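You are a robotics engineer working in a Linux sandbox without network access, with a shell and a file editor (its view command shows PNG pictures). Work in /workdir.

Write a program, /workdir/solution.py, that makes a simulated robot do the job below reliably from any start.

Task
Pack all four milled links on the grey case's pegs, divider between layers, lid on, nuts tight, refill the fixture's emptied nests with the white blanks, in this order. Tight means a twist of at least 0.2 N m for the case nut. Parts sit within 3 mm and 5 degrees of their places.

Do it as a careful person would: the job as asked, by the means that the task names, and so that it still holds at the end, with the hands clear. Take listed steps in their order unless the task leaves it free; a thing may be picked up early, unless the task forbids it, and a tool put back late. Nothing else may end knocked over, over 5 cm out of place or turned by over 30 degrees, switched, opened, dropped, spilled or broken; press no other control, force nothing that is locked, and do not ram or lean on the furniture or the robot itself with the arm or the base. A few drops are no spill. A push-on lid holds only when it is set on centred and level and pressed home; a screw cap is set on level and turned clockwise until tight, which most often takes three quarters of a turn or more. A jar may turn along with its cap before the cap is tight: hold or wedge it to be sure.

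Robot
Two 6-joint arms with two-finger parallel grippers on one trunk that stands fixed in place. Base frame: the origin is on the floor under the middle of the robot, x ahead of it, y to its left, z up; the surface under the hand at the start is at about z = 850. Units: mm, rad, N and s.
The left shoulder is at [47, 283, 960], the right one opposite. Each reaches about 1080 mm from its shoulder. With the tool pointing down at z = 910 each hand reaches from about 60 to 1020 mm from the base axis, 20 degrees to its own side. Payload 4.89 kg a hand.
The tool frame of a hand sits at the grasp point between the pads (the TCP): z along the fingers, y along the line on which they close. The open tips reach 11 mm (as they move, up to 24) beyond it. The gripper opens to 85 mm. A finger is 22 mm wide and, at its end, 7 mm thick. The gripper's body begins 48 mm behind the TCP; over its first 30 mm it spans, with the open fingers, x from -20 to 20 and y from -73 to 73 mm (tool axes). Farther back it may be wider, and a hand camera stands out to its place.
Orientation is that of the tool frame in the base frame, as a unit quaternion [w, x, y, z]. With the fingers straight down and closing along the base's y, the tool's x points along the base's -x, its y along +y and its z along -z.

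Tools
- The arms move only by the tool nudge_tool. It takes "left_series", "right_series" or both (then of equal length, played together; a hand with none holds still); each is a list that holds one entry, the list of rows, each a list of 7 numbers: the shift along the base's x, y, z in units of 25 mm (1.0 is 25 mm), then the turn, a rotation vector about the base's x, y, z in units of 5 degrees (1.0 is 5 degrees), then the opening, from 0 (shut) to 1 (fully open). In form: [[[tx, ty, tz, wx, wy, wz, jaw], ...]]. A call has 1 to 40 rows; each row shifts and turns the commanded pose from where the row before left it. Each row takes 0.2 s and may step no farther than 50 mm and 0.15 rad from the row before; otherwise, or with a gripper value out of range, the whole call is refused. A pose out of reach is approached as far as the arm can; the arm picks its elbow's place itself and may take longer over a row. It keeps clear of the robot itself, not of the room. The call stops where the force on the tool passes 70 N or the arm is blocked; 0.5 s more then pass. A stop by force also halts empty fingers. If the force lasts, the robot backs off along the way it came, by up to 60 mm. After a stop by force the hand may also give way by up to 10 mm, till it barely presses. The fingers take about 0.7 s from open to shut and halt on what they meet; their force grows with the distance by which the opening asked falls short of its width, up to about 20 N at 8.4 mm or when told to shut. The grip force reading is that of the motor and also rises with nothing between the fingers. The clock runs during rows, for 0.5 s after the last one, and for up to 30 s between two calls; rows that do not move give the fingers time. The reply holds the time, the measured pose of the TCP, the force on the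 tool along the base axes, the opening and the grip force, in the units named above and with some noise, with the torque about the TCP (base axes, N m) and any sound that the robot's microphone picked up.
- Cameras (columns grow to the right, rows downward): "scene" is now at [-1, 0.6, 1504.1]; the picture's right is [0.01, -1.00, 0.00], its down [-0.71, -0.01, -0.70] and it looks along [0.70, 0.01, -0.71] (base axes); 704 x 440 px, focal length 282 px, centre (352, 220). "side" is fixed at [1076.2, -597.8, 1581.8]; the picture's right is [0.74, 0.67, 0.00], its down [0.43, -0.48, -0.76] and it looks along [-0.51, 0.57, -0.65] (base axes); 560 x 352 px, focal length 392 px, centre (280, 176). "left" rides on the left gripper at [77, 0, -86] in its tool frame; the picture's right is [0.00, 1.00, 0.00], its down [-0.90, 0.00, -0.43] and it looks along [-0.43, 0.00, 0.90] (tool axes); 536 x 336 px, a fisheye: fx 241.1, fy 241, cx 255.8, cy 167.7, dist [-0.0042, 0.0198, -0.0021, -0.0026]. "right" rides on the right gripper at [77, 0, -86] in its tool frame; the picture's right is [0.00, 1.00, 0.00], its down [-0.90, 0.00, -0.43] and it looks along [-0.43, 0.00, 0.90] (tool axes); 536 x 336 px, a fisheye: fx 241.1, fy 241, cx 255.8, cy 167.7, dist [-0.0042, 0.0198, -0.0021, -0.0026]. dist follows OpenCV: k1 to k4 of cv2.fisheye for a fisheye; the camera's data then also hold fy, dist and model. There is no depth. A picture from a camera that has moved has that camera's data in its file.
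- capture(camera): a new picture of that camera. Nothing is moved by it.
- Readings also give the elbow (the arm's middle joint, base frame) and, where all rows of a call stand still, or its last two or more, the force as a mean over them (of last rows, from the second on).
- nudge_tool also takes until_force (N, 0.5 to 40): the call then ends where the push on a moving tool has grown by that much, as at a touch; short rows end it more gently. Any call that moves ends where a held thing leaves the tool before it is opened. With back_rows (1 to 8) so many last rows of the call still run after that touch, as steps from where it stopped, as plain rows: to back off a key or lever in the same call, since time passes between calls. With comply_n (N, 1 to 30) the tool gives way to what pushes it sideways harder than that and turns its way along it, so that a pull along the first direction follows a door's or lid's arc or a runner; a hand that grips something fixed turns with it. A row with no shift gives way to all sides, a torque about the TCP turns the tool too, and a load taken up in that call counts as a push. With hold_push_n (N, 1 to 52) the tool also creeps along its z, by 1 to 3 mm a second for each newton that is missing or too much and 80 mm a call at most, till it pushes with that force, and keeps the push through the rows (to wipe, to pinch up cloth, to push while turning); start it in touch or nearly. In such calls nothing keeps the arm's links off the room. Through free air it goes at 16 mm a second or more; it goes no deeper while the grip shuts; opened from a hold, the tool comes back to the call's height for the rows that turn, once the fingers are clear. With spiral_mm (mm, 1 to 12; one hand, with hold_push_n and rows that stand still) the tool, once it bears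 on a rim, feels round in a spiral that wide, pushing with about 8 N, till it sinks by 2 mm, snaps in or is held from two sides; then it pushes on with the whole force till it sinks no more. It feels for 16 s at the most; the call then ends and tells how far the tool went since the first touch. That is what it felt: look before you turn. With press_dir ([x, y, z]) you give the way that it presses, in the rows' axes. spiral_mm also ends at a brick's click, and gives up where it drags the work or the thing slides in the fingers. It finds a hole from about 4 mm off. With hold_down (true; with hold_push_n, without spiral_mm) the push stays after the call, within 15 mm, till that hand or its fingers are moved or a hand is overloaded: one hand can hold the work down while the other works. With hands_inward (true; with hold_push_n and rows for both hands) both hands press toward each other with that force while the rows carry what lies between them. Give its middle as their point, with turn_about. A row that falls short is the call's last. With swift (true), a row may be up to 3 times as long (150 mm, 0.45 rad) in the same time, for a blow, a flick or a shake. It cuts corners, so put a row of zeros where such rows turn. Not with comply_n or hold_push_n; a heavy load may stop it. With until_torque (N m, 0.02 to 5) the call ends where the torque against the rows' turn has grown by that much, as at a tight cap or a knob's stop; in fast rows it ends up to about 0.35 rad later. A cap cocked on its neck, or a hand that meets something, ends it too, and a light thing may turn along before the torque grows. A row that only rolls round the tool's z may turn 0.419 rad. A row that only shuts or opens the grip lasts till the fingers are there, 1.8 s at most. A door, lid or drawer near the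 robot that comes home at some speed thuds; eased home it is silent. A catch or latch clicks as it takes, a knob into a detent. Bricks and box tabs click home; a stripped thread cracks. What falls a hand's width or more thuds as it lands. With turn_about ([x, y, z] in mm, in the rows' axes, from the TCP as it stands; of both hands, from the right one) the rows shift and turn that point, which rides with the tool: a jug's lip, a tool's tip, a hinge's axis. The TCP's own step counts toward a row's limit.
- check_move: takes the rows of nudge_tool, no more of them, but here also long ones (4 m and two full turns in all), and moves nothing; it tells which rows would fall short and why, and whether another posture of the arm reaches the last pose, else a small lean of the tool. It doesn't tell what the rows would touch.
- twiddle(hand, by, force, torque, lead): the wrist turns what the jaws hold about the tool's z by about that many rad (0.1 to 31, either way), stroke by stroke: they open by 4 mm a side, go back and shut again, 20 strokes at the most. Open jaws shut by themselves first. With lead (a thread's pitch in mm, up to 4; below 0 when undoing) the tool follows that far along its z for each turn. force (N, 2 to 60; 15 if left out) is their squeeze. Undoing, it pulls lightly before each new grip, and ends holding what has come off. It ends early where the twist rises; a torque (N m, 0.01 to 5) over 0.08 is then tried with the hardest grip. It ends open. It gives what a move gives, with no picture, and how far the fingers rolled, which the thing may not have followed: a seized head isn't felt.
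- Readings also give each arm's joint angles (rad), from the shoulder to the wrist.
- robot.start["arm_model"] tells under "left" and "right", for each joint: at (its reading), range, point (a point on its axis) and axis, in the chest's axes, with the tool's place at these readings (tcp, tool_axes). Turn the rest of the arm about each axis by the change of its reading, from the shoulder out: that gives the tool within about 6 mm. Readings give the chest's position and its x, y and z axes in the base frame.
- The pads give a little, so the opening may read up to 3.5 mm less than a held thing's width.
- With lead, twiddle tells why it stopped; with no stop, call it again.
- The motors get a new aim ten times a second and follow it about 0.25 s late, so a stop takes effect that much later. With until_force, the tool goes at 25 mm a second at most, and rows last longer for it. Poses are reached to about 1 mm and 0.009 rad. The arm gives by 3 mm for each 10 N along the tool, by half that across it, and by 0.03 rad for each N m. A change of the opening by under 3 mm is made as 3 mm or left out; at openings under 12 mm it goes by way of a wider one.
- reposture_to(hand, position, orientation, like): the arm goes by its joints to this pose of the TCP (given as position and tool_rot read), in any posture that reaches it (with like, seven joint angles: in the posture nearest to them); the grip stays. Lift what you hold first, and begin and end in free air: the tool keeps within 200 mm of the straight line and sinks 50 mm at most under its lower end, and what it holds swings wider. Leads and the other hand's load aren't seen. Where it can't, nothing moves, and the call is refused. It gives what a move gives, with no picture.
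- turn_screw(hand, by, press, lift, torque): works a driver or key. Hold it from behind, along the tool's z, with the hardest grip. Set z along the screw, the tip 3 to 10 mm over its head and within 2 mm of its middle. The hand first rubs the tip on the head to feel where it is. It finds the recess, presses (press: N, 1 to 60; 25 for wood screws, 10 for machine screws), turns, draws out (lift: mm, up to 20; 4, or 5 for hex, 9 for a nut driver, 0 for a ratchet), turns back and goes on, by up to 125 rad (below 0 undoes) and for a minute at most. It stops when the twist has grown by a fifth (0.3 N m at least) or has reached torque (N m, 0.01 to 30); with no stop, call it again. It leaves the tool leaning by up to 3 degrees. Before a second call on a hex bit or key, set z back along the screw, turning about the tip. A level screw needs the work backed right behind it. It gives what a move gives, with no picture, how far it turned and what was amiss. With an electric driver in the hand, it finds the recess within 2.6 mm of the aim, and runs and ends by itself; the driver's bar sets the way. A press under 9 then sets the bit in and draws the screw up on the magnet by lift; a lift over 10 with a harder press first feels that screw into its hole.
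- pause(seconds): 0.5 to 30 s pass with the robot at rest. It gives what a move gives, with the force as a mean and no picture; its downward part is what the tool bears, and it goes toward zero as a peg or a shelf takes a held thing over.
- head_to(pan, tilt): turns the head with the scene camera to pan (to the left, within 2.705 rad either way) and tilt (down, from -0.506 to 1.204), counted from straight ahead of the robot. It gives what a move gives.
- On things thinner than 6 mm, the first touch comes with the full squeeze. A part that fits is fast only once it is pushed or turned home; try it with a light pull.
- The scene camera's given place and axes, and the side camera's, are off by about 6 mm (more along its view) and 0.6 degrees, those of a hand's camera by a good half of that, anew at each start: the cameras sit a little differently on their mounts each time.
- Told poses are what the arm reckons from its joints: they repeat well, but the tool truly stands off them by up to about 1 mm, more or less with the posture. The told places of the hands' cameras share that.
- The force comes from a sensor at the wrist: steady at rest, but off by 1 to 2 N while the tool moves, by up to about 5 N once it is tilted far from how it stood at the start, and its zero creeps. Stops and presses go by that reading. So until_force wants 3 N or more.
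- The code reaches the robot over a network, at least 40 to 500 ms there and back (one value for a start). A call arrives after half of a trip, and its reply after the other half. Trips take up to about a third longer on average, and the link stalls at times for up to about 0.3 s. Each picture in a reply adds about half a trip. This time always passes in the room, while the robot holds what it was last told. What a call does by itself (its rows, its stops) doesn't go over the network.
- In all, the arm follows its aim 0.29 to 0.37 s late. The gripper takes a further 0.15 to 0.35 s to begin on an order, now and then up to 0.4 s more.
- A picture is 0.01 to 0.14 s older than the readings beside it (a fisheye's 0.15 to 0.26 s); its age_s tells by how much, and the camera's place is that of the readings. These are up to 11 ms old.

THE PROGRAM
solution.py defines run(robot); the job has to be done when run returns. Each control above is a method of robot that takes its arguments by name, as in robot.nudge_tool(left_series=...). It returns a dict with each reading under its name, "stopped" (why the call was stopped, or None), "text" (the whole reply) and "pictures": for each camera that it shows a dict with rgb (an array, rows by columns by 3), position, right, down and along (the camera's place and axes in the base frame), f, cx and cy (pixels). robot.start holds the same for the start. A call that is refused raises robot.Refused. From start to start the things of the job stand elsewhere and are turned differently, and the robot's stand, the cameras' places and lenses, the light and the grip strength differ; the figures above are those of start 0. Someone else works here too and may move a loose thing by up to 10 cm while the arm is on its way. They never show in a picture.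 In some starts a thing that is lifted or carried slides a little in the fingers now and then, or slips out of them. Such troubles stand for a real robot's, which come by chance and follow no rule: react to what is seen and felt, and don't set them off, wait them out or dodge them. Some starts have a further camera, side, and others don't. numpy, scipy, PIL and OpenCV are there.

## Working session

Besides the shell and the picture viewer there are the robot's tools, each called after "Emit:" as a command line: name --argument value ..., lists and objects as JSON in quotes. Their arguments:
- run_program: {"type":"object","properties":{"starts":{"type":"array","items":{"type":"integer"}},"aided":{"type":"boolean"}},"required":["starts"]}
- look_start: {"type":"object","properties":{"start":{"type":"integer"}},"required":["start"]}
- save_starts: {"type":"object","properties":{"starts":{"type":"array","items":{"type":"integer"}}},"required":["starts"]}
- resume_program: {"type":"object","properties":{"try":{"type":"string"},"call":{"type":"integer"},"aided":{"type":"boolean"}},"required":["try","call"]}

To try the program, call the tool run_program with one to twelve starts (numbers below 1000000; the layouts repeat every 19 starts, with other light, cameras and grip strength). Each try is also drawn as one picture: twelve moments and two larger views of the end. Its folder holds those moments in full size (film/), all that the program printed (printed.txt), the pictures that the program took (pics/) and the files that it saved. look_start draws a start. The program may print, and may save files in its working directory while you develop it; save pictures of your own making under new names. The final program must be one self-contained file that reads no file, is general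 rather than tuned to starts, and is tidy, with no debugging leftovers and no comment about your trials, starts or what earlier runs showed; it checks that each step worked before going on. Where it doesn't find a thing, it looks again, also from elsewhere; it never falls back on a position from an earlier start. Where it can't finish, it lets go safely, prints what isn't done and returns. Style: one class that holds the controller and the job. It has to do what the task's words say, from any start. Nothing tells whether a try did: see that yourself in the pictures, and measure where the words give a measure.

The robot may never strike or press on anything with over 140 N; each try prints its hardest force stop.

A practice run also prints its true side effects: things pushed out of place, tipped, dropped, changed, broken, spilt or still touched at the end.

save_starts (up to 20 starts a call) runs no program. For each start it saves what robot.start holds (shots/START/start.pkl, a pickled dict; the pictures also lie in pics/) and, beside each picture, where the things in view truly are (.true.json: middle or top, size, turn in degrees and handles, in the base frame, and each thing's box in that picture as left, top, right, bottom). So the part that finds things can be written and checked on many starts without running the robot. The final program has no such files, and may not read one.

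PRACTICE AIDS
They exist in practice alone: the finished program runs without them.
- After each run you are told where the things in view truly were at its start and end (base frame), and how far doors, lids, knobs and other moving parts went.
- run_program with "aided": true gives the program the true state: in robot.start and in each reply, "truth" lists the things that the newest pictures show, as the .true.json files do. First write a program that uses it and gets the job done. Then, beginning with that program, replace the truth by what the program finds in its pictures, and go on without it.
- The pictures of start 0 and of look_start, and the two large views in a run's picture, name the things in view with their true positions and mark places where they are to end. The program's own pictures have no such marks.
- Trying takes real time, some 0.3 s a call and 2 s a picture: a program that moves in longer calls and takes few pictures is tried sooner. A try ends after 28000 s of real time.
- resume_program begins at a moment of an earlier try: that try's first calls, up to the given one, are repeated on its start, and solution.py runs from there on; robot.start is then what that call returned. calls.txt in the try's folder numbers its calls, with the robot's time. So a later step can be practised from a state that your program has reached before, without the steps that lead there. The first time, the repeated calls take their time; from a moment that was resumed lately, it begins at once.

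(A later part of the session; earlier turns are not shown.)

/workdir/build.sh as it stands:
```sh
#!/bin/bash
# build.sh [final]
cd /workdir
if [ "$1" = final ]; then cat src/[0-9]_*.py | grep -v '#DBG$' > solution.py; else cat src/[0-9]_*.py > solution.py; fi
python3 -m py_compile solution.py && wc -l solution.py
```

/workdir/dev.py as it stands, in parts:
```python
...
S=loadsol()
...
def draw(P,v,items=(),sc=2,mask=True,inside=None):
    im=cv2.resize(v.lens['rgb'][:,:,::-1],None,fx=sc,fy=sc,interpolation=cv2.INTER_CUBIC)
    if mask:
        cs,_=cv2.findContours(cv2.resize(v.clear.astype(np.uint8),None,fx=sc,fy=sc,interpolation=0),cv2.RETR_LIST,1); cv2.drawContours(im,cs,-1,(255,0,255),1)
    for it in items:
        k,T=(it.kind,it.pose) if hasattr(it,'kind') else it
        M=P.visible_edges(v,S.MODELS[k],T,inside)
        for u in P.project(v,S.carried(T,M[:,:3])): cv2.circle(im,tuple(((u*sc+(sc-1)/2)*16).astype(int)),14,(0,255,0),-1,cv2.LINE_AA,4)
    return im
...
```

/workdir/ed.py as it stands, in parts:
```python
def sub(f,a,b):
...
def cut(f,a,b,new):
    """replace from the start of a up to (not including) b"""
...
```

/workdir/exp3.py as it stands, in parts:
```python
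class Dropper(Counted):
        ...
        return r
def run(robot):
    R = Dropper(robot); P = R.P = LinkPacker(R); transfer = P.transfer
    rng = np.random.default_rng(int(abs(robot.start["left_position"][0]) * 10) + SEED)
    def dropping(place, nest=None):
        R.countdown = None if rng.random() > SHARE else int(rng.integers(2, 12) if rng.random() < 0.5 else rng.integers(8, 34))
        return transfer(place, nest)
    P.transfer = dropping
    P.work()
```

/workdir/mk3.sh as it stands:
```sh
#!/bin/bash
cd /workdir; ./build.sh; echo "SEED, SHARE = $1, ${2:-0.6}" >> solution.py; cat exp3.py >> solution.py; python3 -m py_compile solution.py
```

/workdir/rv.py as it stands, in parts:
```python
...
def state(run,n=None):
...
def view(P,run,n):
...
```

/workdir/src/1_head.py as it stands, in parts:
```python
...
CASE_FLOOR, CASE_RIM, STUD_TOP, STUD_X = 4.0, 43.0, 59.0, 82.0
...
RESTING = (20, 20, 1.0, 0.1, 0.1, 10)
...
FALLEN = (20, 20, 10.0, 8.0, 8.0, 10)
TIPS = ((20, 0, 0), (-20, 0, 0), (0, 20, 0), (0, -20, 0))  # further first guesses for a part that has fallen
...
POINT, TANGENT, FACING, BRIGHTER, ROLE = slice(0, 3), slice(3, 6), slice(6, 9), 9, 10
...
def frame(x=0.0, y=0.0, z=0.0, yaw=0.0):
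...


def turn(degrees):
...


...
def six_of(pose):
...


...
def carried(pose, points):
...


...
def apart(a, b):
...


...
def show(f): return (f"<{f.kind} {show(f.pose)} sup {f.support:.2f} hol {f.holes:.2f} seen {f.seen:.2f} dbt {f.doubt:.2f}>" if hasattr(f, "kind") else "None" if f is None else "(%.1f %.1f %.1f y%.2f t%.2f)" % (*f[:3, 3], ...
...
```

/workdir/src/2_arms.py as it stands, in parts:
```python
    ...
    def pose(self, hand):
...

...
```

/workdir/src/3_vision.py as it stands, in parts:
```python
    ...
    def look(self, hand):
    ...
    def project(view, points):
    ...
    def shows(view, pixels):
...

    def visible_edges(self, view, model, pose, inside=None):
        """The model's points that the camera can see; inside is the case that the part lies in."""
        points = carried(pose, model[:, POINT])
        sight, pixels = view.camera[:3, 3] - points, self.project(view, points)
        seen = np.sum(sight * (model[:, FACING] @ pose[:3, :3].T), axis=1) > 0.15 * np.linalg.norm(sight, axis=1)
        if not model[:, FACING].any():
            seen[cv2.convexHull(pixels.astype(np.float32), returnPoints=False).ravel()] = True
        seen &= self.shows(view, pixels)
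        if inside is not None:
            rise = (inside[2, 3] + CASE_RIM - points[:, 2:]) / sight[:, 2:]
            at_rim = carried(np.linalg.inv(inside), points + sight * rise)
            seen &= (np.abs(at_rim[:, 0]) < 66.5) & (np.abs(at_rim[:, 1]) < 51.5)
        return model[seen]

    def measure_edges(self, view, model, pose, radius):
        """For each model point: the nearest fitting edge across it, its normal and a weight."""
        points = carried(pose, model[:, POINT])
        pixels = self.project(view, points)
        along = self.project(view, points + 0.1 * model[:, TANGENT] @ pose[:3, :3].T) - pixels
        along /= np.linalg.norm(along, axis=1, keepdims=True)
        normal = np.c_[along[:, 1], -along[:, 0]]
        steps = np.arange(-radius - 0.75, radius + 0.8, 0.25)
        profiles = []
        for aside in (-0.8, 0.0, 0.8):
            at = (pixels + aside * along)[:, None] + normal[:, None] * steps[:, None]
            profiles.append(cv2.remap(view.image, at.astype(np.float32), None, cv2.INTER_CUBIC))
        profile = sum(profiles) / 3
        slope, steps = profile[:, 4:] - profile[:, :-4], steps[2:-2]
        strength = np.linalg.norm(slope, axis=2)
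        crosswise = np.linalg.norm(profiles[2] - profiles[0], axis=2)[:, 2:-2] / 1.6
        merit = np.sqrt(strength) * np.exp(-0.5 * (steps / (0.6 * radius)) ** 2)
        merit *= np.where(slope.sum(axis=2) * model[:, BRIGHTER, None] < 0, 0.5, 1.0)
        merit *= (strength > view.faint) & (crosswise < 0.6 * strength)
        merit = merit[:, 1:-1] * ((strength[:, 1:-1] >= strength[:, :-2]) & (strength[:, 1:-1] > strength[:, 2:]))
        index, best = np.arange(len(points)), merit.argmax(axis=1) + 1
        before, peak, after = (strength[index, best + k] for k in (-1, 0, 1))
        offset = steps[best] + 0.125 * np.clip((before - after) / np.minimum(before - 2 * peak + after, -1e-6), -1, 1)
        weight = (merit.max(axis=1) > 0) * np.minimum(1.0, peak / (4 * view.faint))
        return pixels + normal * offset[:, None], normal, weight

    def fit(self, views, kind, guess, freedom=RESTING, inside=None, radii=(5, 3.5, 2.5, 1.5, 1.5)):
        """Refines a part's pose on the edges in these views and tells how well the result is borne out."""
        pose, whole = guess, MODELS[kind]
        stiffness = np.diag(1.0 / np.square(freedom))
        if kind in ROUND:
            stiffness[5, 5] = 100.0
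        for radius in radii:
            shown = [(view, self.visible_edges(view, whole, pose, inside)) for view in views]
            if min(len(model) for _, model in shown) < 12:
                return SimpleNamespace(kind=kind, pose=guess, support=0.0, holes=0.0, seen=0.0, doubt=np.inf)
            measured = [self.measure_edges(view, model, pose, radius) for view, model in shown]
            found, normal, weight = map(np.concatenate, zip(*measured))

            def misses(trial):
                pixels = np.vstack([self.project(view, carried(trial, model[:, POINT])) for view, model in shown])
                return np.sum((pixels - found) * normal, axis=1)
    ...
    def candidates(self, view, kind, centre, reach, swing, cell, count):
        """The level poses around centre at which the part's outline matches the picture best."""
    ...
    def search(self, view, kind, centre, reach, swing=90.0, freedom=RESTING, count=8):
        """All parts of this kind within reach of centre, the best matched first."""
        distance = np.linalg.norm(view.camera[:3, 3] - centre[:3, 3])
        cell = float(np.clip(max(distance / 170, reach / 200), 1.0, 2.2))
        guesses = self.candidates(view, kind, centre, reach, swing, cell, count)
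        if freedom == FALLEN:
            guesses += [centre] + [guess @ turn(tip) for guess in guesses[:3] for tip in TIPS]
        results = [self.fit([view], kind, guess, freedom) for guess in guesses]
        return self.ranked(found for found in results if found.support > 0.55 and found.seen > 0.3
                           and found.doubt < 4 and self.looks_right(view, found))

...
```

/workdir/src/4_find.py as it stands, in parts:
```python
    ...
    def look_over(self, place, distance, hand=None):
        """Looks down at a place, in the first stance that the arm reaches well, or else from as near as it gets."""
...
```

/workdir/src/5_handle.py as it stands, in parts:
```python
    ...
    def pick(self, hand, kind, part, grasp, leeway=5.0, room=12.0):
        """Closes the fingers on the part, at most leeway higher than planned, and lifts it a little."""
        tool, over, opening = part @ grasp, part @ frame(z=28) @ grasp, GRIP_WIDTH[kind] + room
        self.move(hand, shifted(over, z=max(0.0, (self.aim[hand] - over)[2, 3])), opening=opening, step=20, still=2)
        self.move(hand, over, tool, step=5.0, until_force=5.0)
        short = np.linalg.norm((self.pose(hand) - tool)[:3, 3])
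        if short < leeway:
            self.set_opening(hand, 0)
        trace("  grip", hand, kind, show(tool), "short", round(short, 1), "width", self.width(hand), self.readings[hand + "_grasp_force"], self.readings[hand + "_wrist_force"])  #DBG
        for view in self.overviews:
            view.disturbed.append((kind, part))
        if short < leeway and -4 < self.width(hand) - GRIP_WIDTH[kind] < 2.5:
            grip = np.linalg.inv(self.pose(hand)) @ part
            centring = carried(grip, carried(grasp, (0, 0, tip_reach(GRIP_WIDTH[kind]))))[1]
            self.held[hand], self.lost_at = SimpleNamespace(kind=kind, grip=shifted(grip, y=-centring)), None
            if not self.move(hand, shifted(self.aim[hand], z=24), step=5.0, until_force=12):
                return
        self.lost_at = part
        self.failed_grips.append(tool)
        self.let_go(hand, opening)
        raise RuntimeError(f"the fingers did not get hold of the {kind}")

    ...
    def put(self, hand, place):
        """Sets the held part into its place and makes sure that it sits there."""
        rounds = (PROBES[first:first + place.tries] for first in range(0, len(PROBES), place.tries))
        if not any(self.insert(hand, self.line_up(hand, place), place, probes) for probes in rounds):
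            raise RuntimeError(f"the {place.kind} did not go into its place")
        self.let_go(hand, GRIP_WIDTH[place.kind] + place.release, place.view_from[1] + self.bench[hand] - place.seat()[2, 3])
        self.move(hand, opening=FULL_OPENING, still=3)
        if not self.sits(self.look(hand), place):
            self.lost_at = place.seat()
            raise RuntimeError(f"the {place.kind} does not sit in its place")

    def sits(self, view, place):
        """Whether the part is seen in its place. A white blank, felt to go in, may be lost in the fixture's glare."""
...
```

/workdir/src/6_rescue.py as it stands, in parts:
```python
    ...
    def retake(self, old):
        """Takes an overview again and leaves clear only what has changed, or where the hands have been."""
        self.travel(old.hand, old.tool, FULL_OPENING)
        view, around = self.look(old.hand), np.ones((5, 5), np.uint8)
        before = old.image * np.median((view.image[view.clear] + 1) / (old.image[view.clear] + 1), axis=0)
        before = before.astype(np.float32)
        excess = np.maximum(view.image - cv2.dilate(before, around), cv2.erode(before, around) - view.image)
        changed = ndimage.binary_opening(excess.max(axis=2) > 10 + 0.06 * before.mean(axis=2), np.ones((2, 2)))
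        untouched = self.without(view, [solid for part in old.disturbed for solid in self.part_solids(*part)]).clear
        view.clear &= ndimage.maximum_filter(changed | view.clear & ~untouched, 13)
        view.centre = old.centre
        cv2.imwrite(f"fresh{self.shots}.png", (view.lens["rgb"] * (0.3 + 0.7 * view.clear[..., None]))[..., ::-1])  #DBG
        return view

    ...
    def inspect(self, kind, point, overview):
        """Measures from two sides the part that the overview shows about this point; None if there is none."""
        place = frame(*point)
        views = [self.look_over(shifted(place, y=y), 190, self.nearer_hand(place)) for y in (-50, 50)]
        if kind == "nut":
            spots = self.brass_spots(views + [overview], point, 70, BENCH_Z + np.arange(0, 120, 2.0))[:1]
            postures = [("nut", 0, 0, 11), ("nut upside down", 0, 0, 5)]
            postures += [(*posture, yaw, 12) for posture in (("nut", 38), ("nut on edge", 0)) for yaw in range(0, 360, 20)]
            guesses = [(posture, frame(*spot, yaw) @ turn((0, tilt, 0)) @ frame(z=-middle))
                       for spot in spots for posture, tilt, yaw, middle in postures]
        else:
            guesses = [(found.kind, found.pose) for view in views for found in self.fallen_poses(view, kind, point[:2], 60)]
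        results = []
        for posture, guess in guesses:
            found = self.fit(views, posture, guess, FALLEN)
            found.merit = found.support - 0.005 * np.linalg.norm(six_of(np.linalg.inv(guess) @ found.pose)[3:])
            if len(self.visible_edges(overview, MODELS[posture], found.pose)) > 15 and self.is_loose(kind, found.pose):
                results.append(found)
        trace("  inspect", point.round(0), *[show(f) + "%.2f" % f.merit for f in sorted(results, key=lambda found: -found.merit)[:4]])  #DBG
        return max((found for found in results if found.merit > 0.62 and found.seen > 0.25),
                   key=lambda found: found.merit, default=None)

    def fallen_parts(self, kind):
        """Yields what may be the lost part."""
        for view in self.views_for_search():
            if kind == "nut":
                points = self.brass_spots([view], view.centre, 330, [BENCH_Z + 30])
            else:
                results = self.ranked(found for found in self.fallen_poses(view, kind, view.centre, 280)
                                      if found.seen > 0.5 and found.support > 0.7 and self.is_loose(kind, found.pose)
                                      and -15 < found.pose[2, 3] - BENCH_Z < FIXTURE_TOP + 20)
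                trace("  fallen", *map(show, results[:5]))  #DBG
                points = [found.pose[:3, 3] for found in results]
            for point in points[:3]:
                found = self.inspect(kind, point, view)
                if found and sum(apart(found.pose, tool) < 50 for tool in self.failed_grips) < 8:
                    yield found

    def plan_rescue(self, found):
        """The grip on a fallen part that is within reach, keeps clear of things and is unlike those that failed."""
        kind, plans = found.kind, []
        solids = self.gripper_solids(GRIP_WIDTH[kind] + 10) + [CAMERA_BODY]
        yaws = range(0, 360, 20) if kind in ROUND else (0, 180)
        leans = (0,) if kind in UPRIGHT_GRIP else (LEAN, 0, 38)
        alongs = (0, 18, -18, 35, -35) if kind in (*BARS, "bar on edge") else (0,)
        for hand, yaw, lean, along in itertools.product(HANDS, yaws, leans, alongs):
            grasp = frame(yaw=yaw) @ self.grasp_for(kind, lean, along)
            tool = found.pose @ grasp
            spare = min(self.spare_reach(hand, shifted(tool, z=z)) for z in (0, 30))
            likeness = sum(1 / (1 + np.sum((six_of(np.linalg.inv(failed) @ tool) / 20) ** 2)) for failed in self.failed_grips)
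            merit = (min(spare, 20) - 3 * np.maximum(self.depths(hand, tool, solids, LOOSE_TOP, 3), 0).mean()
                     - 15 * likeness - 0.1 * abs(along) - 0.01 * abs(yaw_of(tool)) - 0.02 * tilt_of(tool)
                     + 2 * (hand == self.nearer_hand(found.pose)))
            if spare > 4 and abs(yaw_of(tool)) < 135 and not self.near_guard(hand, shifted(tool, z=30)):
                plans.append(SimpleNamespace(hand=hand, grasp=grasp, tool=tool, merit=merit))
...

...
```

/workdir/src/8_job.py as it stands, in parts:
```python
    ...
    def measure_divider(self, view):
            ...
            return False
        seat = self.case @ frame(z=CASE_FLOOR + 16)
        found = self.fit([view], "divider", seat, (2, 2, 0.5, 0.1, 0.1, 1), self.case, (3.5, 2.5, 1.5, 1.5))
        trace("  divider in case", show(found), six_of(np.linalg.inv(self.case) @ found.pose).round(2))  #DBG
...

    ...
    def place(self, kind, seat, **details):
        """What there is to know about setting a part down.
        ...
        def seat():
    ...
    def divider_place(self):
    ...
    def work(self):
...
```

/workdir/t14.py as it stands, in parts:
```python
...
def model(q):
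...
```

```bash
cd /workdir && python3 - <<'EOF'
from ed import *
cut('3_vision.py','    def visible_edges','    def measure_edges','''    def visible_edges(self, view, model, pose):
        """The model's points that the camera can see; those that lie in the case may be behind its walls."""
        points = carried(pose, model[:, POINT])
        sight, pixels = view.camera[:3, 3] - points, self.project(view, points)
        seen = np.sum(sight * (model[:, FACING] @ pose[:3, :3].T), axis=1) > 0.15 * np.linalg.norm(sight, axis=1)
        if not model[:, FACING].any():
            seen[cv2.convexHull(pixels.astype(np.float32), returnPoints=False).ravel()] = True
        if self.case is not None:
            depth = self.case[2, 3] + CASE_RIM - points[:, 2]
            in_case, at_rim = (np.abs(carried(np.linalg.inv(self.case), spots)[:, :2])
                               for spots in (points, points + sight * (depth / sight[:, 2])[:, None]))
            seen &= (depth < 6) | np.any(in_case > (72, 57), axis=1) | np.all(at_rim < (66.5, 51.5), axis=1)
        return model[seen & self.shows(view, pixels)]

''')
sub('3_vision.py','freedom=RESTING, inside=None, radii','freedom=RESTING, radii')
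sub('3_vision.py','self.visible_edges(view, whole, pose, inside)','self.visible_edges(view, whole, pose)')
sub('3_vision.py','''        guesses = self.candidates(view, kind, centre, reach, swing, cell, count)
        if freedom == FALLEN:
            guesses += [centre] + [guess @ turn(tip) for guess in guesses[:3] for tip in TIPS]
        results = [self.fit([view], kind, guess, freedom) for guess in guesses]
''','''        guesses = self.candidates(view, kind, centre, reach, swing, cell, count)
        if freedom == FALLEN:
            guesses += [guess @ turn(tip) for guess in guesses[:3] for tip in TIPS]
        results = [self.fit([view], kind, guess, freedom) for guess in (centre, *guesses)]
''')
sub('8_job.py','(2, 2, 0.5, 0.1, 0.1, 1), self.case, (3.5, 2.5, 1.5, 1.5))','(2, 2, 0.5, 0.1, 0.1, 1), (3.5, 2.5, 1.5, 1.5))')
sub('5_handle.py','''        if not self.sits(self.look(hand), place):
''','''        if not (self.sits(self.look(hand), place) or self.sits(self.look_over(place.seat(), 190, hand), place)):
''')
sub('5_handle.py','self.failed_grips.append(tool)','self.failed_grips.append(SimpleNamespace(part=part, tool=tool))')
sub('6_rescue.py','''                   key=lambda found: found.merit, default=None)
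''','''                   key=lambda found: found.merit - 0.08 * self.failures_at(found.pose, 4), default=None)

    def failures_at(self, pose, distance):
        return sum(np.linalg.norm((pose - failed.part)[:3, 3]) < distance for failed in self.failed_grips)
''')
sub('6_rescue.py','sum(apart(found.pose, tool) < 50 for tool in self.failed_grips) < 8','self.failures_at(found.pose, 30) < 8')
sub('6_rescue.py','''            likeness = sum(1 / (1 + np.sum((six_of(np.linalg.inv(failed) @ tool) / 20) ** 2)) for failed in self.failed_grips)
''','''            likeness = sum(1 / (1 + np.sum((six_of(np.linalg.inv(failed.tool) @ tool) / 20) ** 2))
                           for failed in self.failed_grips)
''')
sub('6_rescue.py','[..., ::-1])  #DBG','[..., ::-1].astype(np.uint8))  #DBG')
EOF
sed -i 's/,T,inside)$/,T)/' dev.py; ./build.sh; cat t19.py; cat > t25.py <<'EOF'
from rv import *
S.trace=print
run='019_start43'; P=state(run,3)
P.case=S.frame(705.1,-125.2,847.3,0.19)
v=view(P,run,31); print(P.sits(v,P.divider_place()))
P.placed=[]
for a,b,o in ((33,34,32),(45,46,44)):
    it=iter([view(P,run,a),view(P,run,b)]); P.look_over=lambda *a:next(it)
    print(S.show(P.inspect('divider',np.array([706,-125,872.]),view(P,run,o))))
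EOF
python3 t25.py
```

```text
1411 solution.py
from rv import *
import re
import crop
def picfile(run,n):
    fs=sorted(f for f in glob.glob(f'/workdir/runs/{run}/pics/*.png') if not f.split('/')[-1].startswith('000'))
    return fs[n-1]
def inspections(run):
    L=open(f'runs/{run}/log.txt').read().splitlines(); out=[]; pics=[]; pend=[]
    for l in L:
        m=re.match(r'   picture (\d+)',l)
        if m: pics.append(int(m[1]))
        m=re.match(r'  inspect \[(.*?)\]',l)
        if m: pend.append(dict(run=run,pics=pics[-2:],point=np.array(m[1].split(),float),line=l))
        if l.startswith('   TRUTH'):
            for p in pend: p['truth']=eval(l[9:]); out.append(p)
            pend=[]
        if l.startswith('  seize'): pend=[]
    return out
if __name__=='__main__':
    ims=[]
    for s in (0,3,7,11):
        run=f'015_start{s}'; P=state(run); k=0
        for I in inspections(run):
            t=[t for t in I['truth'] if t['tilt']==90 and np.hypot(*(I['point'][:2]-t['centre'][:2]))<30]
            if t and k<2:
                k+=1
                for n in I['pics']:
                    v=view(P,run,n); u=P.project(v,np.array(t[0]['centre'])).astype(int); sc=4
                    ims.append(draw(P,v,[],sc,mask=False)[(u[1]-30)*sc:(u[1]+30)*sc,(u[0]-30)*sc:(u[0]+30)*sc])
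    while len(ims)%8: ims.append(ims[0]*0)
    cv2.imwrite('v/a.png',np.vstack([np.hstack(ims[i:i+8]) for i in range(0,len(ims),8)]))
  near <case (704.7 -125.2 848.1 y0.19 t0.01) sup 0.79 hol 0.00 seen 0.40 dbt 0.11>
  placed <divider (704.9 -125.9 867.5 y0.24 t1.29) sup 0.97 hol 0.00 seen 0.56 dbt 0.16> [ 0.3  -0.69 -0.62 -0.63 -1.12  0.06]
True
  inspect [ 706. -125.  872.] <divider (705.0 -125.6 894.9 y0.19 t1.05) sup 0.88 hol 0.00 seen 0.89 dbt 0.06>0.88 <divider (706.0 -125.7 867.3 y-0.19 t0.69) sup 0.77 hol 0.00 seen 0.67 dbt 0.08>0.77 <divider (704.9 -120.8 895.2 y0.28 t8.04) sup 0.78 hol 0.00 seen 0.90 dbt 0.08>0.77 <divider (700.7 -130.1 878.4 y-0.19 t2.93) sup 0.68 hol 0.00 seen 0.53 dbt 0.12>0.66
<divider (705.0 -125.6 894.9 y0.19 t1.05) sup 0.88 hol 0.00 seen 0.89 dbt 0.06>
  inspect [ 706. -125.  872.] <divider (704.8 -125.8 894.9 y0.20 t1.00) sup 0.90 hol 0.00 seen 0.90 dbt 0.06>0.90 <divider (706.0 -126.0 867.4 y-0.45 t0.57) sup 0.89 hol 0.00 seen 0.70 dbt 0.08>0.89 <divider (704.8 -124.0 894.7 y0.14 t2.14) sup 0.76 hol 0.00 seen 0.89 dbt 0.07>0.75 <divider (712.7 -130.4 878.7 y-0.05 t2.27) sup 0.68 hol 0.00 seen 0.74 dbt 0.14>0.67
<divider (704.8 -125.8 894.9 y0.20 t1.00) sup 0.90 hol 0.00 seen 0.90 dbt 0.06>
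```

```bash
cd /workdir && ./mk3.sh 1 0.6
```

```text
1411 solution.py
```

Emit:
run_program --starts '[0,1,3,6,9,13]' --aided true

```text
start 0: the program crashed; ended at 99 s after 52 calls; force stops 0; side effects: none; picture: runs/020_start0/film.png
truly, at the start (base frame, mm): milled link middle [806.0, 101.0, 935.0], turned 0.0 degrees; milled link middle [806.0, 457.0, 935.0], turned 0.0 degrees; milled link middle [638.0, -350.0, 862.0], turned -2.0 degrees; milled link middle [706.0, -350.0, 862.0], turned 3.0 degrees; case divider middle [504.0, 128.0, 860.0], turned 97.0 degrees; case lid middle [446.0, -186.0, 861.0], turned -90.0 degrees; case nut middle [454.0, -60.0, 858.0], turned -12.0 degrees; case nut middle [521.0, 12.0, 858.0], turned -14.0 degrees; white blank middle [523.0, 254.0, 858.0], turned -67.0 degrees; white blank middle [458.0, 345.0, 858.0], turned 66.0 degrees; aluminium blank middle [638.0, -180.0, 862.0], turned 2.0 degrees; link case middle [655.0, -25.0, 879.0], turned 0.0 degrees; four-nest fixture middle [816.0, 285.0, 922.0], turned 0.0 degrees; aluminium blank middle [706.0, -177.0, 862.0], turned -3.0 degrees; tray for blanks middle [745.0, -180.0, 861.0], turned 0.0 degrees
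truly, at the end (base frame, mm): milled link middle [806.0, 101.0, 935.0], turned 0.0 degrees; milled link middle [806.0, 457.0, 935.0], turned 0.0 degrees; milled link middle [638.0, -350.0, 862.0], turned -2.0 degrees; milled link middle [706.0, -350.0, 862.0], turned 3.0 degrees; case divider middle [504.0, 128.0, 860.0], turned 97.0 degrees; case lid middle [446.0, -186.0, 861.0], turned -90.0 degrees; case nut middle [454.0, -60.0, 858.0], turned -12.0 degrees; case nut middle [521.0, 12.0, 858.0], turned -14.0 degrees; white blank middle [523.0, 254.0, 858.0], turned -67.0 degrees; white blank middle [458.0, 345.0, 858.0], turned 66.0 degrees; four-nest fixture middle [816.0, 285.0, 922.0], turned 0.0 degrees; aluminium blank middle [865.0, 457.0, 935.0], turned 0.0 degrees; vise screw middle [899.0, 258.0, 883.0], turned to 0.0 degrees (shut 0.0, open 1080.0); sliding jaw middle [965.0, 257.0, 914.0], slid to 0.1 (shut -1.0, open 12.0); aluminium blank middle [865.0, 101.0, 935.0], turned 0.0 degrees; spindle guard middle [706.0, 648.0, 1343.0], turned to 0.0 degrees (shut 0.0, open 100.0)
truly, parts that move: vise screw turns from 0 (shut) to 1080 (open) degrees: 0 at the start, 0 to 0 on the way, 0 at the end; sliding jaw slides from -1 (shut) to 12 (open) mm: 0.1 at the start, 0.1 to 0.1 on the way, 0.1 at the end; spindle guard turns from 0 (shut) to 100 (open) degrees: 0 at the start, 0 to 0 on the way, 0 at the end
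Traceback (most recent call last):
  File "solution.py", line 1438, in run
    P.work()
    ~~~~~~^^
  File "solution.py", line 1379, in work
    trace("STATE", {k: v for k, v in vars(self).items() if k in ("bench", "parked")}, "call", self.robot.n); dump(self, len(steps))  #DBG
                                                                                                             ~~~~^^^^^^^^^^^^^^^^^^
  File "solution.py", line 1411, in dump
    import pickle; pickle.dump(dict({k: v for k, v in vars(P).items() if k not in ("robot", "readings", "overviews", "first_views")}, call=P.robot.n), open(f"state{11 - left}.pkl", "wb"))  #DBG
                   ~~~~~~~~~~~^^^^^^^^^^^^^^^^^^^^^^^^^^^^^^^^^^^^^^^^^^^^^^^^^^^^^^^^^^^^^^^^^^^^^^^^^^^^^^^^^^^^^^^^^^^^^^^^^^^^^^^^^^^^^^^^^^^^^^^^^^^^^^^^^^^^^^^^^^^^^^^^^^^^^^^^^^^^^
AttributeError: Can't get local object 'run.<locals>.dropping'

start 1: the program crashed; ended at 125 s after 55 calls; force stops 0; side effects: none; picture: runs/020_start1/film.png
truly, at the start (base frame, mm): milled link middle [856.0, 51.0, 935.0], turned 0.0 degrees; milled link middle [856.0, 407.0, 935.0], turned 0.0 degrees; milled link middle [688.0, -400.0, 862.0], turned -2.0 degrees; milled link middle [756.0, -400.0, 862.0], turned 3.0 degrees; case divider middle [545.0, 80.0, 860.0], turned 94.0 degrees; case lid middle [560.0, -295.0, 861.0], turned 89.0 degrees; case nut middle [554.0, -113.0, 858.0], turned -37.0 degrees; case nut middle [519.0, -40.0, 858.0], turned 146.0 degrees; white blank middle [555.0, 188.0, 858.0], turned 95.0 degrees; white blank middle [574.0, 301.0, 858.0], turned 63.0 degrees; four-nest fixture middle [866.0, 235.0, 922.0], turned 0.0 degrees; spindle guard middle [756.0, 598.0, 1343.0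], turned to 0.0 degrees (shut 0.0, open 100.0); aluminium blank middle [915.0, 407.0, 935.0], turned 0.0 degrees; link case middle [705.0, -75.0, 879.0], turned 0.0 degrees; aluminium blank middle [688.0, -230.0, 862.0], turned 2.0 degrees
truly, at the end (base frame, mm): milled link middle [856.0, 51.0, 935.0], turned 0.0 degrees; milled link middle [856.0, 407.0, 935.0], turned 0.0 degrees; milled link middle [688.0, -400.0, 862.0], turned -2.0 degrees; milled link middle [756.0, -400.0, 862.0], turned 3.0 degrees; case divider middle [545.0, 80.0, 860.0], turned 94.0 degrees; case lid middle [560.0, -295.0, 861.0], turned 89.0 degrees; case nut middle [554.0, -113.0, 858.0], turned -37.0 degrees; case nut middle [519.0, -40.0, 858.0], turned 146.0 degrees; white blank middle [555.0, 188.0, 858.0], turned 95.0 degrees; white blank middle [574.0, 301.0, 858.0], turned 63.0 degrees; four-nest fixture middle [866.0, 235.0, 922.0], turned 0.0 degrees; aluminium blank middle [915.0, 407.0, 935.0], turned 0.0 degrees; vise screw middle [949.0, 208.0, 883.0], turned to 0.0 degrees (shut 0.0, open 1080.0); sliding jaw middle [1015.0, 207.0, 914.0], slid to 0.1 (shut -1.0, open 12.0); aluminium blank middle [915.0, 51.0, 935.0], turned 0.0 degrees; spindle guard middle [756.0, 598.0, 1343.0], turned to 0.0 degrees (shut 0.0, open 100.0)
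truly, parts that move: spindle guard turns from 0 (shut) to 100 (open) degrees: 0 at the start, 0 to 0 on the way, 0 at the end; vise screw turns from 0 (shut) to 1080 (open) degrees: 0 at the start, 0 to 0 on the way, 0 at the end; sliding jaw slides from -1 (shut) to 12 (open) mm: 0.1 at the start, 0.1 to 0.1 on the way, 0.1 at the end
Traceback (most recent call last):
  File "solution.py", line 1438, in run
    P.work()
    ~~~~~~^^
  File "solution.py", line 1379, in work
    trace("STATE", {k: v for k, v in vars(self).items() if k in ("bench", "parked")}, "call", self.robot.n); dump(self, len(steps))  #DBG
                                                                                                             ~~~~^^^^^^^^^^^^^^^^^^
  File "solution.py", line 1411, in dump
    import pickle; pickle.dump(dict({k: v for k, v in vars(P).items() if k not in ("robot", "readings", "overviews", "first_views")}, call=P.robot.n), open(f"state{11 - left}.pkl", "wb"))  #DBG
                   ~~~~~~~~~~~^^^^^^^^^^^^^^^^^^^^^^^^^^^^^^^^^^^^^^^^^^^^^^^^^^^^^^^^^^^^^^^^^^^^^^^^^^^^^^^^^^^^^^^^^^^^^^^^^^^^^^^^^^^^^^^^^^^^^^^^^^^^^^^^^^^^^^^^^^^^^^^^^^^^^^^^^^^^^
AttributeError: Can't get local object 'run.<locals>.dropping'

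start 3: the program crashed; ended at 107 s after 55 calls; force stops 0; side effects: none; picture: runs/020_start3/film.png
truly, at the start (base frame, mm): milled link middle [906.0, 1.0, 935.0], turned 0.0 degrees; milled link middle [906.0, 357.0, 935.0], turned 0.0 degrees; milled link middle [738.0, -450.0, 862.0], turned -2.0 degrees; milled link middle [806.0, -450.0, 862.0], turned 3.0 degrees; case divider middle [598.0, 36.0, 860.0], turned 101.0 degrees; case lid middle [593.0, -322.0, 861.0], turned 78.0 degrees; case nut middle [545.0, -111.0, 858.0], turned 10.0 degrees; case nut middle [592.0, -122.0, 858.0], turned -14.0 degrees; white blank middle [566.0, 149.0, 858.0], turned 88.0 degrees; white blank middle [584.0, 236.0, 858.0], turned 86.0 degrees; aluminium blank middle [738.0, -280.0, 862.0], turned 2.0 degrees; link case middle [755.0, -125.0, 879.0], turned 0.0 degrees; aluminium blank middle [806.0, -277.0, 862.0], turned -3.0 degrees; spindle guard middle [806.0, 548.0, 1343.0], turned to 0.0 degrees (shut 0.0, open 100.0); tray for blanks middle [845.0, -280.0, 861.0], turned 0.0 degrees
truly, at the end (base frame, mm): milled link middle [906.0, 1.0, 935.0], turned 0.0 degrees; milled link middle [906.0, 357.0, 935.0], turned 0.0 degrees; milled link middle [738.0, -450.0, 862.0], turned -2.0 degrees; milled link middle [806.0, -450.0, 862.0], turned 3.0 degrees; case divider middle [598.0, 36.0, 860.0], turned 101.0 degrees; case lid middle [593.0, -322.0, 861.0], turned 78.0 degrees; case nut middle [545.0, -111.0, 858.0], turned 10.0 degrees; case nut middle [592.0, -122.0, 858.0], turned -14.0 degrees; white blank middle [566.0, 149.0, 858.0], turned 88.0 degrees; white blank middle [584.0, 236.0, 858.0], turned 86.0 degrees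; four-nest fixture middle [916.0, 185.0, 922.0], turned 0.0 degrees; aluminium blank middle [965.0, 357.0, 935.0], turned 0.0 degrees; sliding jaw middle [1065.0, 157.0, 914.0], slid to 0.1 (shut -1.0, open 12.0); aluminium blank middle [965.0, 1.0, 935.0], turned 0.0 degrees; spindle guard middle [806.0, 548.0, 1343.0], turned to 0.0 degrees (shut 0.0, open 100.0); link case middle [755.0, -125.0, 879.0], turned 0.0 degrees
truly, parts that move: spindle guard turns from 0 (shut) to 100 (open) degrees: 0 at the start, 0 to 0 on the way, 0 at the end; sliding jaw slides from -1 (shut) to 12 (open) mm: 0.1 at the start, 0.1 to 0.1 on the way, 0.1 at the end
Traceback (most recent call last):
  File "solution.py", line 1438, in run
    P.work()
    ~~~~~~^^
  File "solution.py", line 1379, in work
    trace("STATE", {k: v for k, v in vars(self).items() if k in ("bench", "parked")}, "call", self.robot.n); dump(self, len(steps))  #DBG
                                                                                                             ~~~~^^^^^^^^^^^^^^^^^^
  File "solution.py", line 1411, in dump
    import pickle; pickle.dump(dict({k: v for k, v in vars(P).items() if k not in ("robot", "readings", "overviews", "first_views")}, call=P.robot.n), open(f"state{11 - left}.pkl", "wb"))  #DBG
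                   ~~~~~~~~~~~^^^^^^^^^^^^^^^^^^^^^^^^^^^^^^^^^^^^^^^^^^^^^^^^^^^^^^^^^^^^^^^^^^^^^^^^^^^^^^^^^^^^^^^^^^^^^^^^^^^^^^^^^^^^^^^^^^^^^^^^^^^^^^^^^^^^^^^^^^^^^^^^^^^^^^^^^^^^^
AttributeError: Can't get local object 'run.<locals>.dropping'

start 6: the program crashed; ended at 105 s after 53 calls; force stops 0; side effects: none; picture: runs/020_start6/film.png
truly, at the start (base frame, mm): milled link middle [906.0, 151.0, 935.0], turned 0.0 degrees; milled link middle [906.0, 507.0, 935.0], turned 0.0 degrees; milled link middle [738.0, -300.0, 862.0], turned -2.0 degrees; milled link middle [806.0, -300.0, 862.0], turned 3.0 degrees; case divider middle [622.0, 182.0, 860.0], turned 90.0 degrees; case lid middle [613.0, -175.0, 861.0], turned 91.0 degrees; case nut middle [586.0, -34.0, 858.0], turned -4.0 degrees; case nut middle [608.0, 27.0, 858.0], turned -46.0 degrees; white blank middle [606.0, 302.0, 858.0], turned 106.0 degrees; white blank middle [598.0, 378.0, 858.0], turned 92.0 degrees; spindle guard middle [806.0, 698.0, 1343.0], turned to 0.0 degrees (shut 0.0, open 100.0); aluminium blank middle [738.0, -130.0, 862.0], turned 2.0 degrees; four-nest fixture middle [916.0, 335.0, 922.0], turned 0.0 degrees; link case middle [755.0, 25.0, 879.0], turned 0.0 degrees; aluminium blank middle [965.0, 507.0, 935.0], turned 0.0 degrees
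truly, at the end (base frame, mm): milled link middle [906.0, 151.0, 935.0], turned 0.0 degrees; milled link middle [906.0, 507.0, 935.0], turned 0.0 degrees; milled link middle [738.0, -300.0, 862.0], turned -2.0 degrees; milled link middle [806.0, -300.0, 862.0], turned 3.0 degrees; case divider middle [622.0, 182.0, 860.0], turned 90.0 degrees; case lid middle [613.0, -175.0, 861.0], turned 91.0 degrees; case nut middle [586.0, -34.0, 858.0], turned -4.0 degrees; case nut middle [608.0, 27.0, 858.0], turned -46.0 degrees; white blank middle [606.0, 302.0, 858.0], turned 106.0 degrees; white blank middle [598.0, 378.0, 858.0], turned 92.0 degrees; four-nest fixture middle [916.0, 335.0, 922.0], turned 0.0 degrees; aluminium blank middle [965.0, 507.0, 935.0], turned 0.0 degrees; vise screw middle [999.0, 308.0, 883.0], turned to 0.0 degrees (shut 0.0, open 1080.0); sliding jaw middle [1065.0, 307.0, 914.0], slid to 0.1 (shut -1.0, open 12.0); aluminium blank middle [965.0, 151.0, 935.0], turned 0.0 degrees; spindle guard middle [806.0, 698.0, 1343.0], turned to 0.0 degrees (shut 0.0, open 100.0)
truly, parts that move: spindle guard turns from 0 (shut) to 100 (open) degrees: 0 at the start, 0 to 0 on the way, 0 at the end; vise screw turns from 0 (shut) to 1080 (open) degrees: 0 at the start, 0 to 0 on the way, 0 at the end; sliding jaw slides from -1 (shut) to 12 (open) mm: 0.1 at the start, 0.1 to 0.1 on the way, 0.1 at the end
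Traceback (most recent call last):
  File "solution.py", line 1438, in run
    P.work()
    ~~~~~~^^
  File "solution.py", line 1379, in work
    trace("STATE", {k: v for k, v in vars(self).items() if k in ("bench", "parked")}, "call", self.robot.n); dump(self, len(steps))  #DBG
                                                                                                             ~~~~^^^^^^^^^^^^^^^^^^
  File "solution.py", line 1411, in dump
    import pickle; pickle.dump(dict({k: v for k, v in vars(P).items() if k not in ("robot", "readings", "overviews", "first_views")}, call=P.robot.n), open(f"state{11 - left}.pkl", "wb"))  #DBG
                   ~~~~~~~~~~~^^^^^^^^^^^^^^^^^^^^^^^^^^^^^^^^^^^^^^^^^^^^^^^^^^^^^^^^^^^^^^^^^^^^^^^^^^^^^^^^^^^^^^^^^^^^^^^^^^^^^^^^^^^^^^^^^^^^^^^^^^^^^^^^^^^^^^^^^^^^^^^^^^^^^^^^^^^^^
AttributeError: Can't get local object 'run.<locals>.dropping'

start 9: the program crashed; ended at 119 s after 55 calls; force stops 0; side effects: none; picture: runs/020_start9/film.png
truly, at the start (base frame, mm): milled link middle [856.0, 51.0, 935.0], turned 0.0 degrees; milled link middle [856.0, 407.0, 935.0], turned 0.0 degrees; milled link middle [688.0, -400.0, 862.0], turned -2.0 degrees; milled link middle [756.0, -400.0, 862.0], turned 3.0 degrees; case divider middle [543.0, 70.0, 860.0], turned 84.0 degrees; case lid middle [497.0, -237.0, 861.0], turned 68.0 degrees; case nut middle [477.0, -46.0, 858.0], turned -17.0 degrees; case nut middle [530.0, -94.0, 858.0], turned 17.0 degrees; white blank middle [557.0, 202.0, 858.0], turned 93.0 degrees; white blank middle [520.0, 282.0, 858.0], turned 54.0 degrees; four-nest fixture middle [866.0, 235.0, 922.0], turned 0.0 degrees; link case middle [705.0, -75.0, 879.0], turned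 0.0 degrees
truly, at the end (base frame, mm): milled link middle [856.0, 51.0, 935.0], turned 0.0 degrees; milled link middle [856.0, 407.0, 935.0], turned 0.0 degrees; milled link middle [688.0, -400.0, 862.0], turned -2.0 degrees; milled link middle [756.0, -400.0, 862.0], turned 3.0 degrees; case divider middle [543.0, 70.0, 860.0], turned 84.0 degrees; case lid middle [497.0, -237.0, 861.0], turned 68.0 degrees; case nut middle [477.0, -46.0, 858.0], turned -17.0 degrees; case nut middle [530.0, -94.0, 858.0], turned 17.0 degrees; white blank middle [557.0, 202.0, 858.0], turned 93.0 degrees; white blank middle [520.0, 282.0, 858.0], turned 54.0 degrees; four-nest fixture middle [866.0, 235.0, 922.0], turned 0.0 degrees; aluminium blank middle [915.0, 407.0, 935.0], turned 0.0 degrees; sliding jaw middle [1015.0, 207.0, 914.0], slid to 0.1 (shut -1.0, open 12.0); aluminium blank middle [915.0, 51.0, 935.0], turned 0.0 degrees; spindle guard middle [756.0, 598.0, 1343.0], turned to 0.0 degrees (shut 0.0, open 100.0); link case middle [705.0, -75.0, 879.0], turned 0.0 degrees
truly, parts that move: sliding jaw slides from -1 (shut) to 12 (open) mm: 0.1 at the start, 0.1 to 0.1 on the way, 0.1 at the end; spindle guard turns from 0 (shut) to 100 (open) degrees: 0 at the start, 0 to 0 on the way, 0 at the end
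Traceback (most recent call last):
  File "solution.py", line 1438, in run
    P.work()
    ~~~~~~^^
  File "solution.py", line 1379, in work
    trace("STATE", {k: v for k, v in vars(self).items() if k in ("bench", "parked")}, "call", self.robot.n); dump(self, len(steps))  #DBG
                                                                                                             ~~~~^^^^^^^^^^^^^^^^^^
  File "solution.py", line 1411, in dump
    import pickle; pickle.dump(dict({k: v for k, v in vars(P).items() if k not in ("robot", "readings", "overviews", "first_views")}, call=P.robot.n), open(f"state{11 - left}.pkl", "wb"))  #DBG
                   ~~~~~~~~~~~^^^^^^^^^^^^^^^^^^^^^^^^^^^^^^^^^^^^^^^^^^^^^^^^^^^^^^^^^^^^^^^^^^^^^^^^^^^^^^^^^^^^^^^^^^^^^^^^^^^^^^^^^^^^^^^^^^^^^^^^^^^^^^^^^^^^^^^^^^^^^^^^^^^^^^^^^^^^^
AttributeError: Can't get local object 'run.<locals>.dropping'

start 13: the program crashed; ended at 118 s after 55 calls; force stops 0; side effects: none; picture: runs/020_start13/film.png
truly, at the start (base frame, mm): milled link middle [806.0, -49.0, 935.0], turned 0.0 degrees; milled link middle [806.0, 307.0, 935.0], turned 0.0 degrees; milled link middle [638.0, -500.0, 862.0], turned -2.0 degrees; milled link middle [706.0, -500.0, 862.0], turned 3.0 degrees; case divider middle [501.0, -24.0, 860.0], turned 84.0 degrees; case lid middle [479.0, -355.0, 861.0], turned 126.0 degrees; case nut middle [493.0, -190.0, 858.0], turned -23.0 degrees; case nut middle [517.0, -140.0, 858.0], turned -18.0 degrees; white blank middle [492.0, 98.0, 858.0], turned 106.0 degrees; white blank middle [493.0, 221.0, 858.0], turned 99.0 degrees; aluminium blank middle [638.0, -330.0, 862.0], turned 2.0 degrees; link case middle [655.0, -175.0, 879.0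], turned 0.0 degrees; aluminium blank middle [706.0, -327.0, 862.0], turned -3.0 degrees; four-nest fixture middle [816.0, 135.0, 922.0], turned 0.0 degrees; tray for blanks middle [745.0, -330.0, 861.0], turned 0.0 degrees; aluminium blank middle [774.0, -330.0, 862.0], turned 1.0 degrees
truly, at the end (base frame, mm): milled link middle [806.0, -49.0, 935.0], turned 0.0 degrees; milled link middle [806.0, 307.0, 935.0], turned 0.0 degrees; milled link middle [638.0, -500.0, 862.0], turned -2.0 degrees; milled link middle [706.0, -500.0, 862.0], turned 3.0 degrees; case divider middle [501.0, -24.0, 860.0], turned 84.0 degrees; case lid middle [479.0, -355.0, 861.0], turned 126.0 degrees; case nut middle [493.0, -190.0, 858.0], turned -23.0 degrees; case nut middle [517.0, -140.0, 858.0], turned -18.0 degrees; white blank middle [492.0, 98.0, 858.0], turned 106.0 degrees; white blank middle [493.0, 221.0, 858.0], turned 99.0 degrees; four-nest fixture middle [816.0, 135.0, 922.0], turned 0.0 degrees; aluminium blank middle [865.0, 307.0, 935.0], turned 0.0 degrees; sliding jaw middle [965.0, 107.0, 914.0], slid to 0.1 (shut -1.0, open 12.0); aluminium blank middle [865.0, -49.0, 935.0], turned 0.0 degrees; aluminium blank middle [638.0, -330.0, 862.0], turned 2.0 degrees; link case middle [655.0, -175.0, 879.0], turned 0.0 degrees
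truly, parts that move: sliding jaw slides from -1 (shut) to 12 (open) mm: 0.1 at the start, 0.1 to 0.1 on the way, 0.1 at the end
Traceback (most recent call last):
  File "solution.py", line 1438, in run
    P.work()
    ~~~~~~^^
  File "solution.py", line 1379, in work
    trace("STATE", {k: v for k, v in vars(self).items() if k in ("bench", "parked")}, "call", self.robot.n); dump(self, len(steps))  #DBG
                                                                                                             ~~~~^^^^^^^^^^^^^^^^^^
  File "solution.py", line 1411, in dump
    import pickle; pickle.dump(dict({k: v for k, v in vars(P).items() if k not in ("robot", "readings", "overviews", "first_views")}, call=P.robot.n), open(f"state{11 - left}.pkl", "wb"))  #DBG
                   ~~~~~~~~~~~^^^^^^^^^^^^^^^^^^^^^^^^^^^^^^^^^^^^^^^^^^^^^^^^^^^^^^^^^^^^^^^^^^^^^^^^^^^^^^^^^^^^^^^^^^^^^^^^^^^^^^^^^^^^^^^^^^^^^^^^^^^^^^^^^^^^^^^^^^^^^^^^^^^^^^^^^^^^^
AttributeError: Can't get local object 'run.<locals>.dropping'
```

```bash
cd /workdir && python3 - <<'EOF'
s=open('exp3.py').read()
s=s[:s.index('def run(robot):')]+'''class Stressed(LinkPacker):
    def transfer(self, place, nest=None):
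        rng = self.robot.rng
        self.robot.countdown = None if rng.random() > SHARE else int(rng.integers(2, 12) if rng.random() < 0.5 else rng.integers(8, 34))
        return super().transfer(place, nest)
def run(robot):
    R = Dropper(robot); R.P = Stressed(R); R.rng = np.random.default_rng(int(abs(robot.start["left_position"][0]) * 10) + SEED)
    R.P.work()
'''
open('exp3.py','w').write(s)
EOF
./mk3.sh 1 0.6
```

```text
1411 solution.py
```

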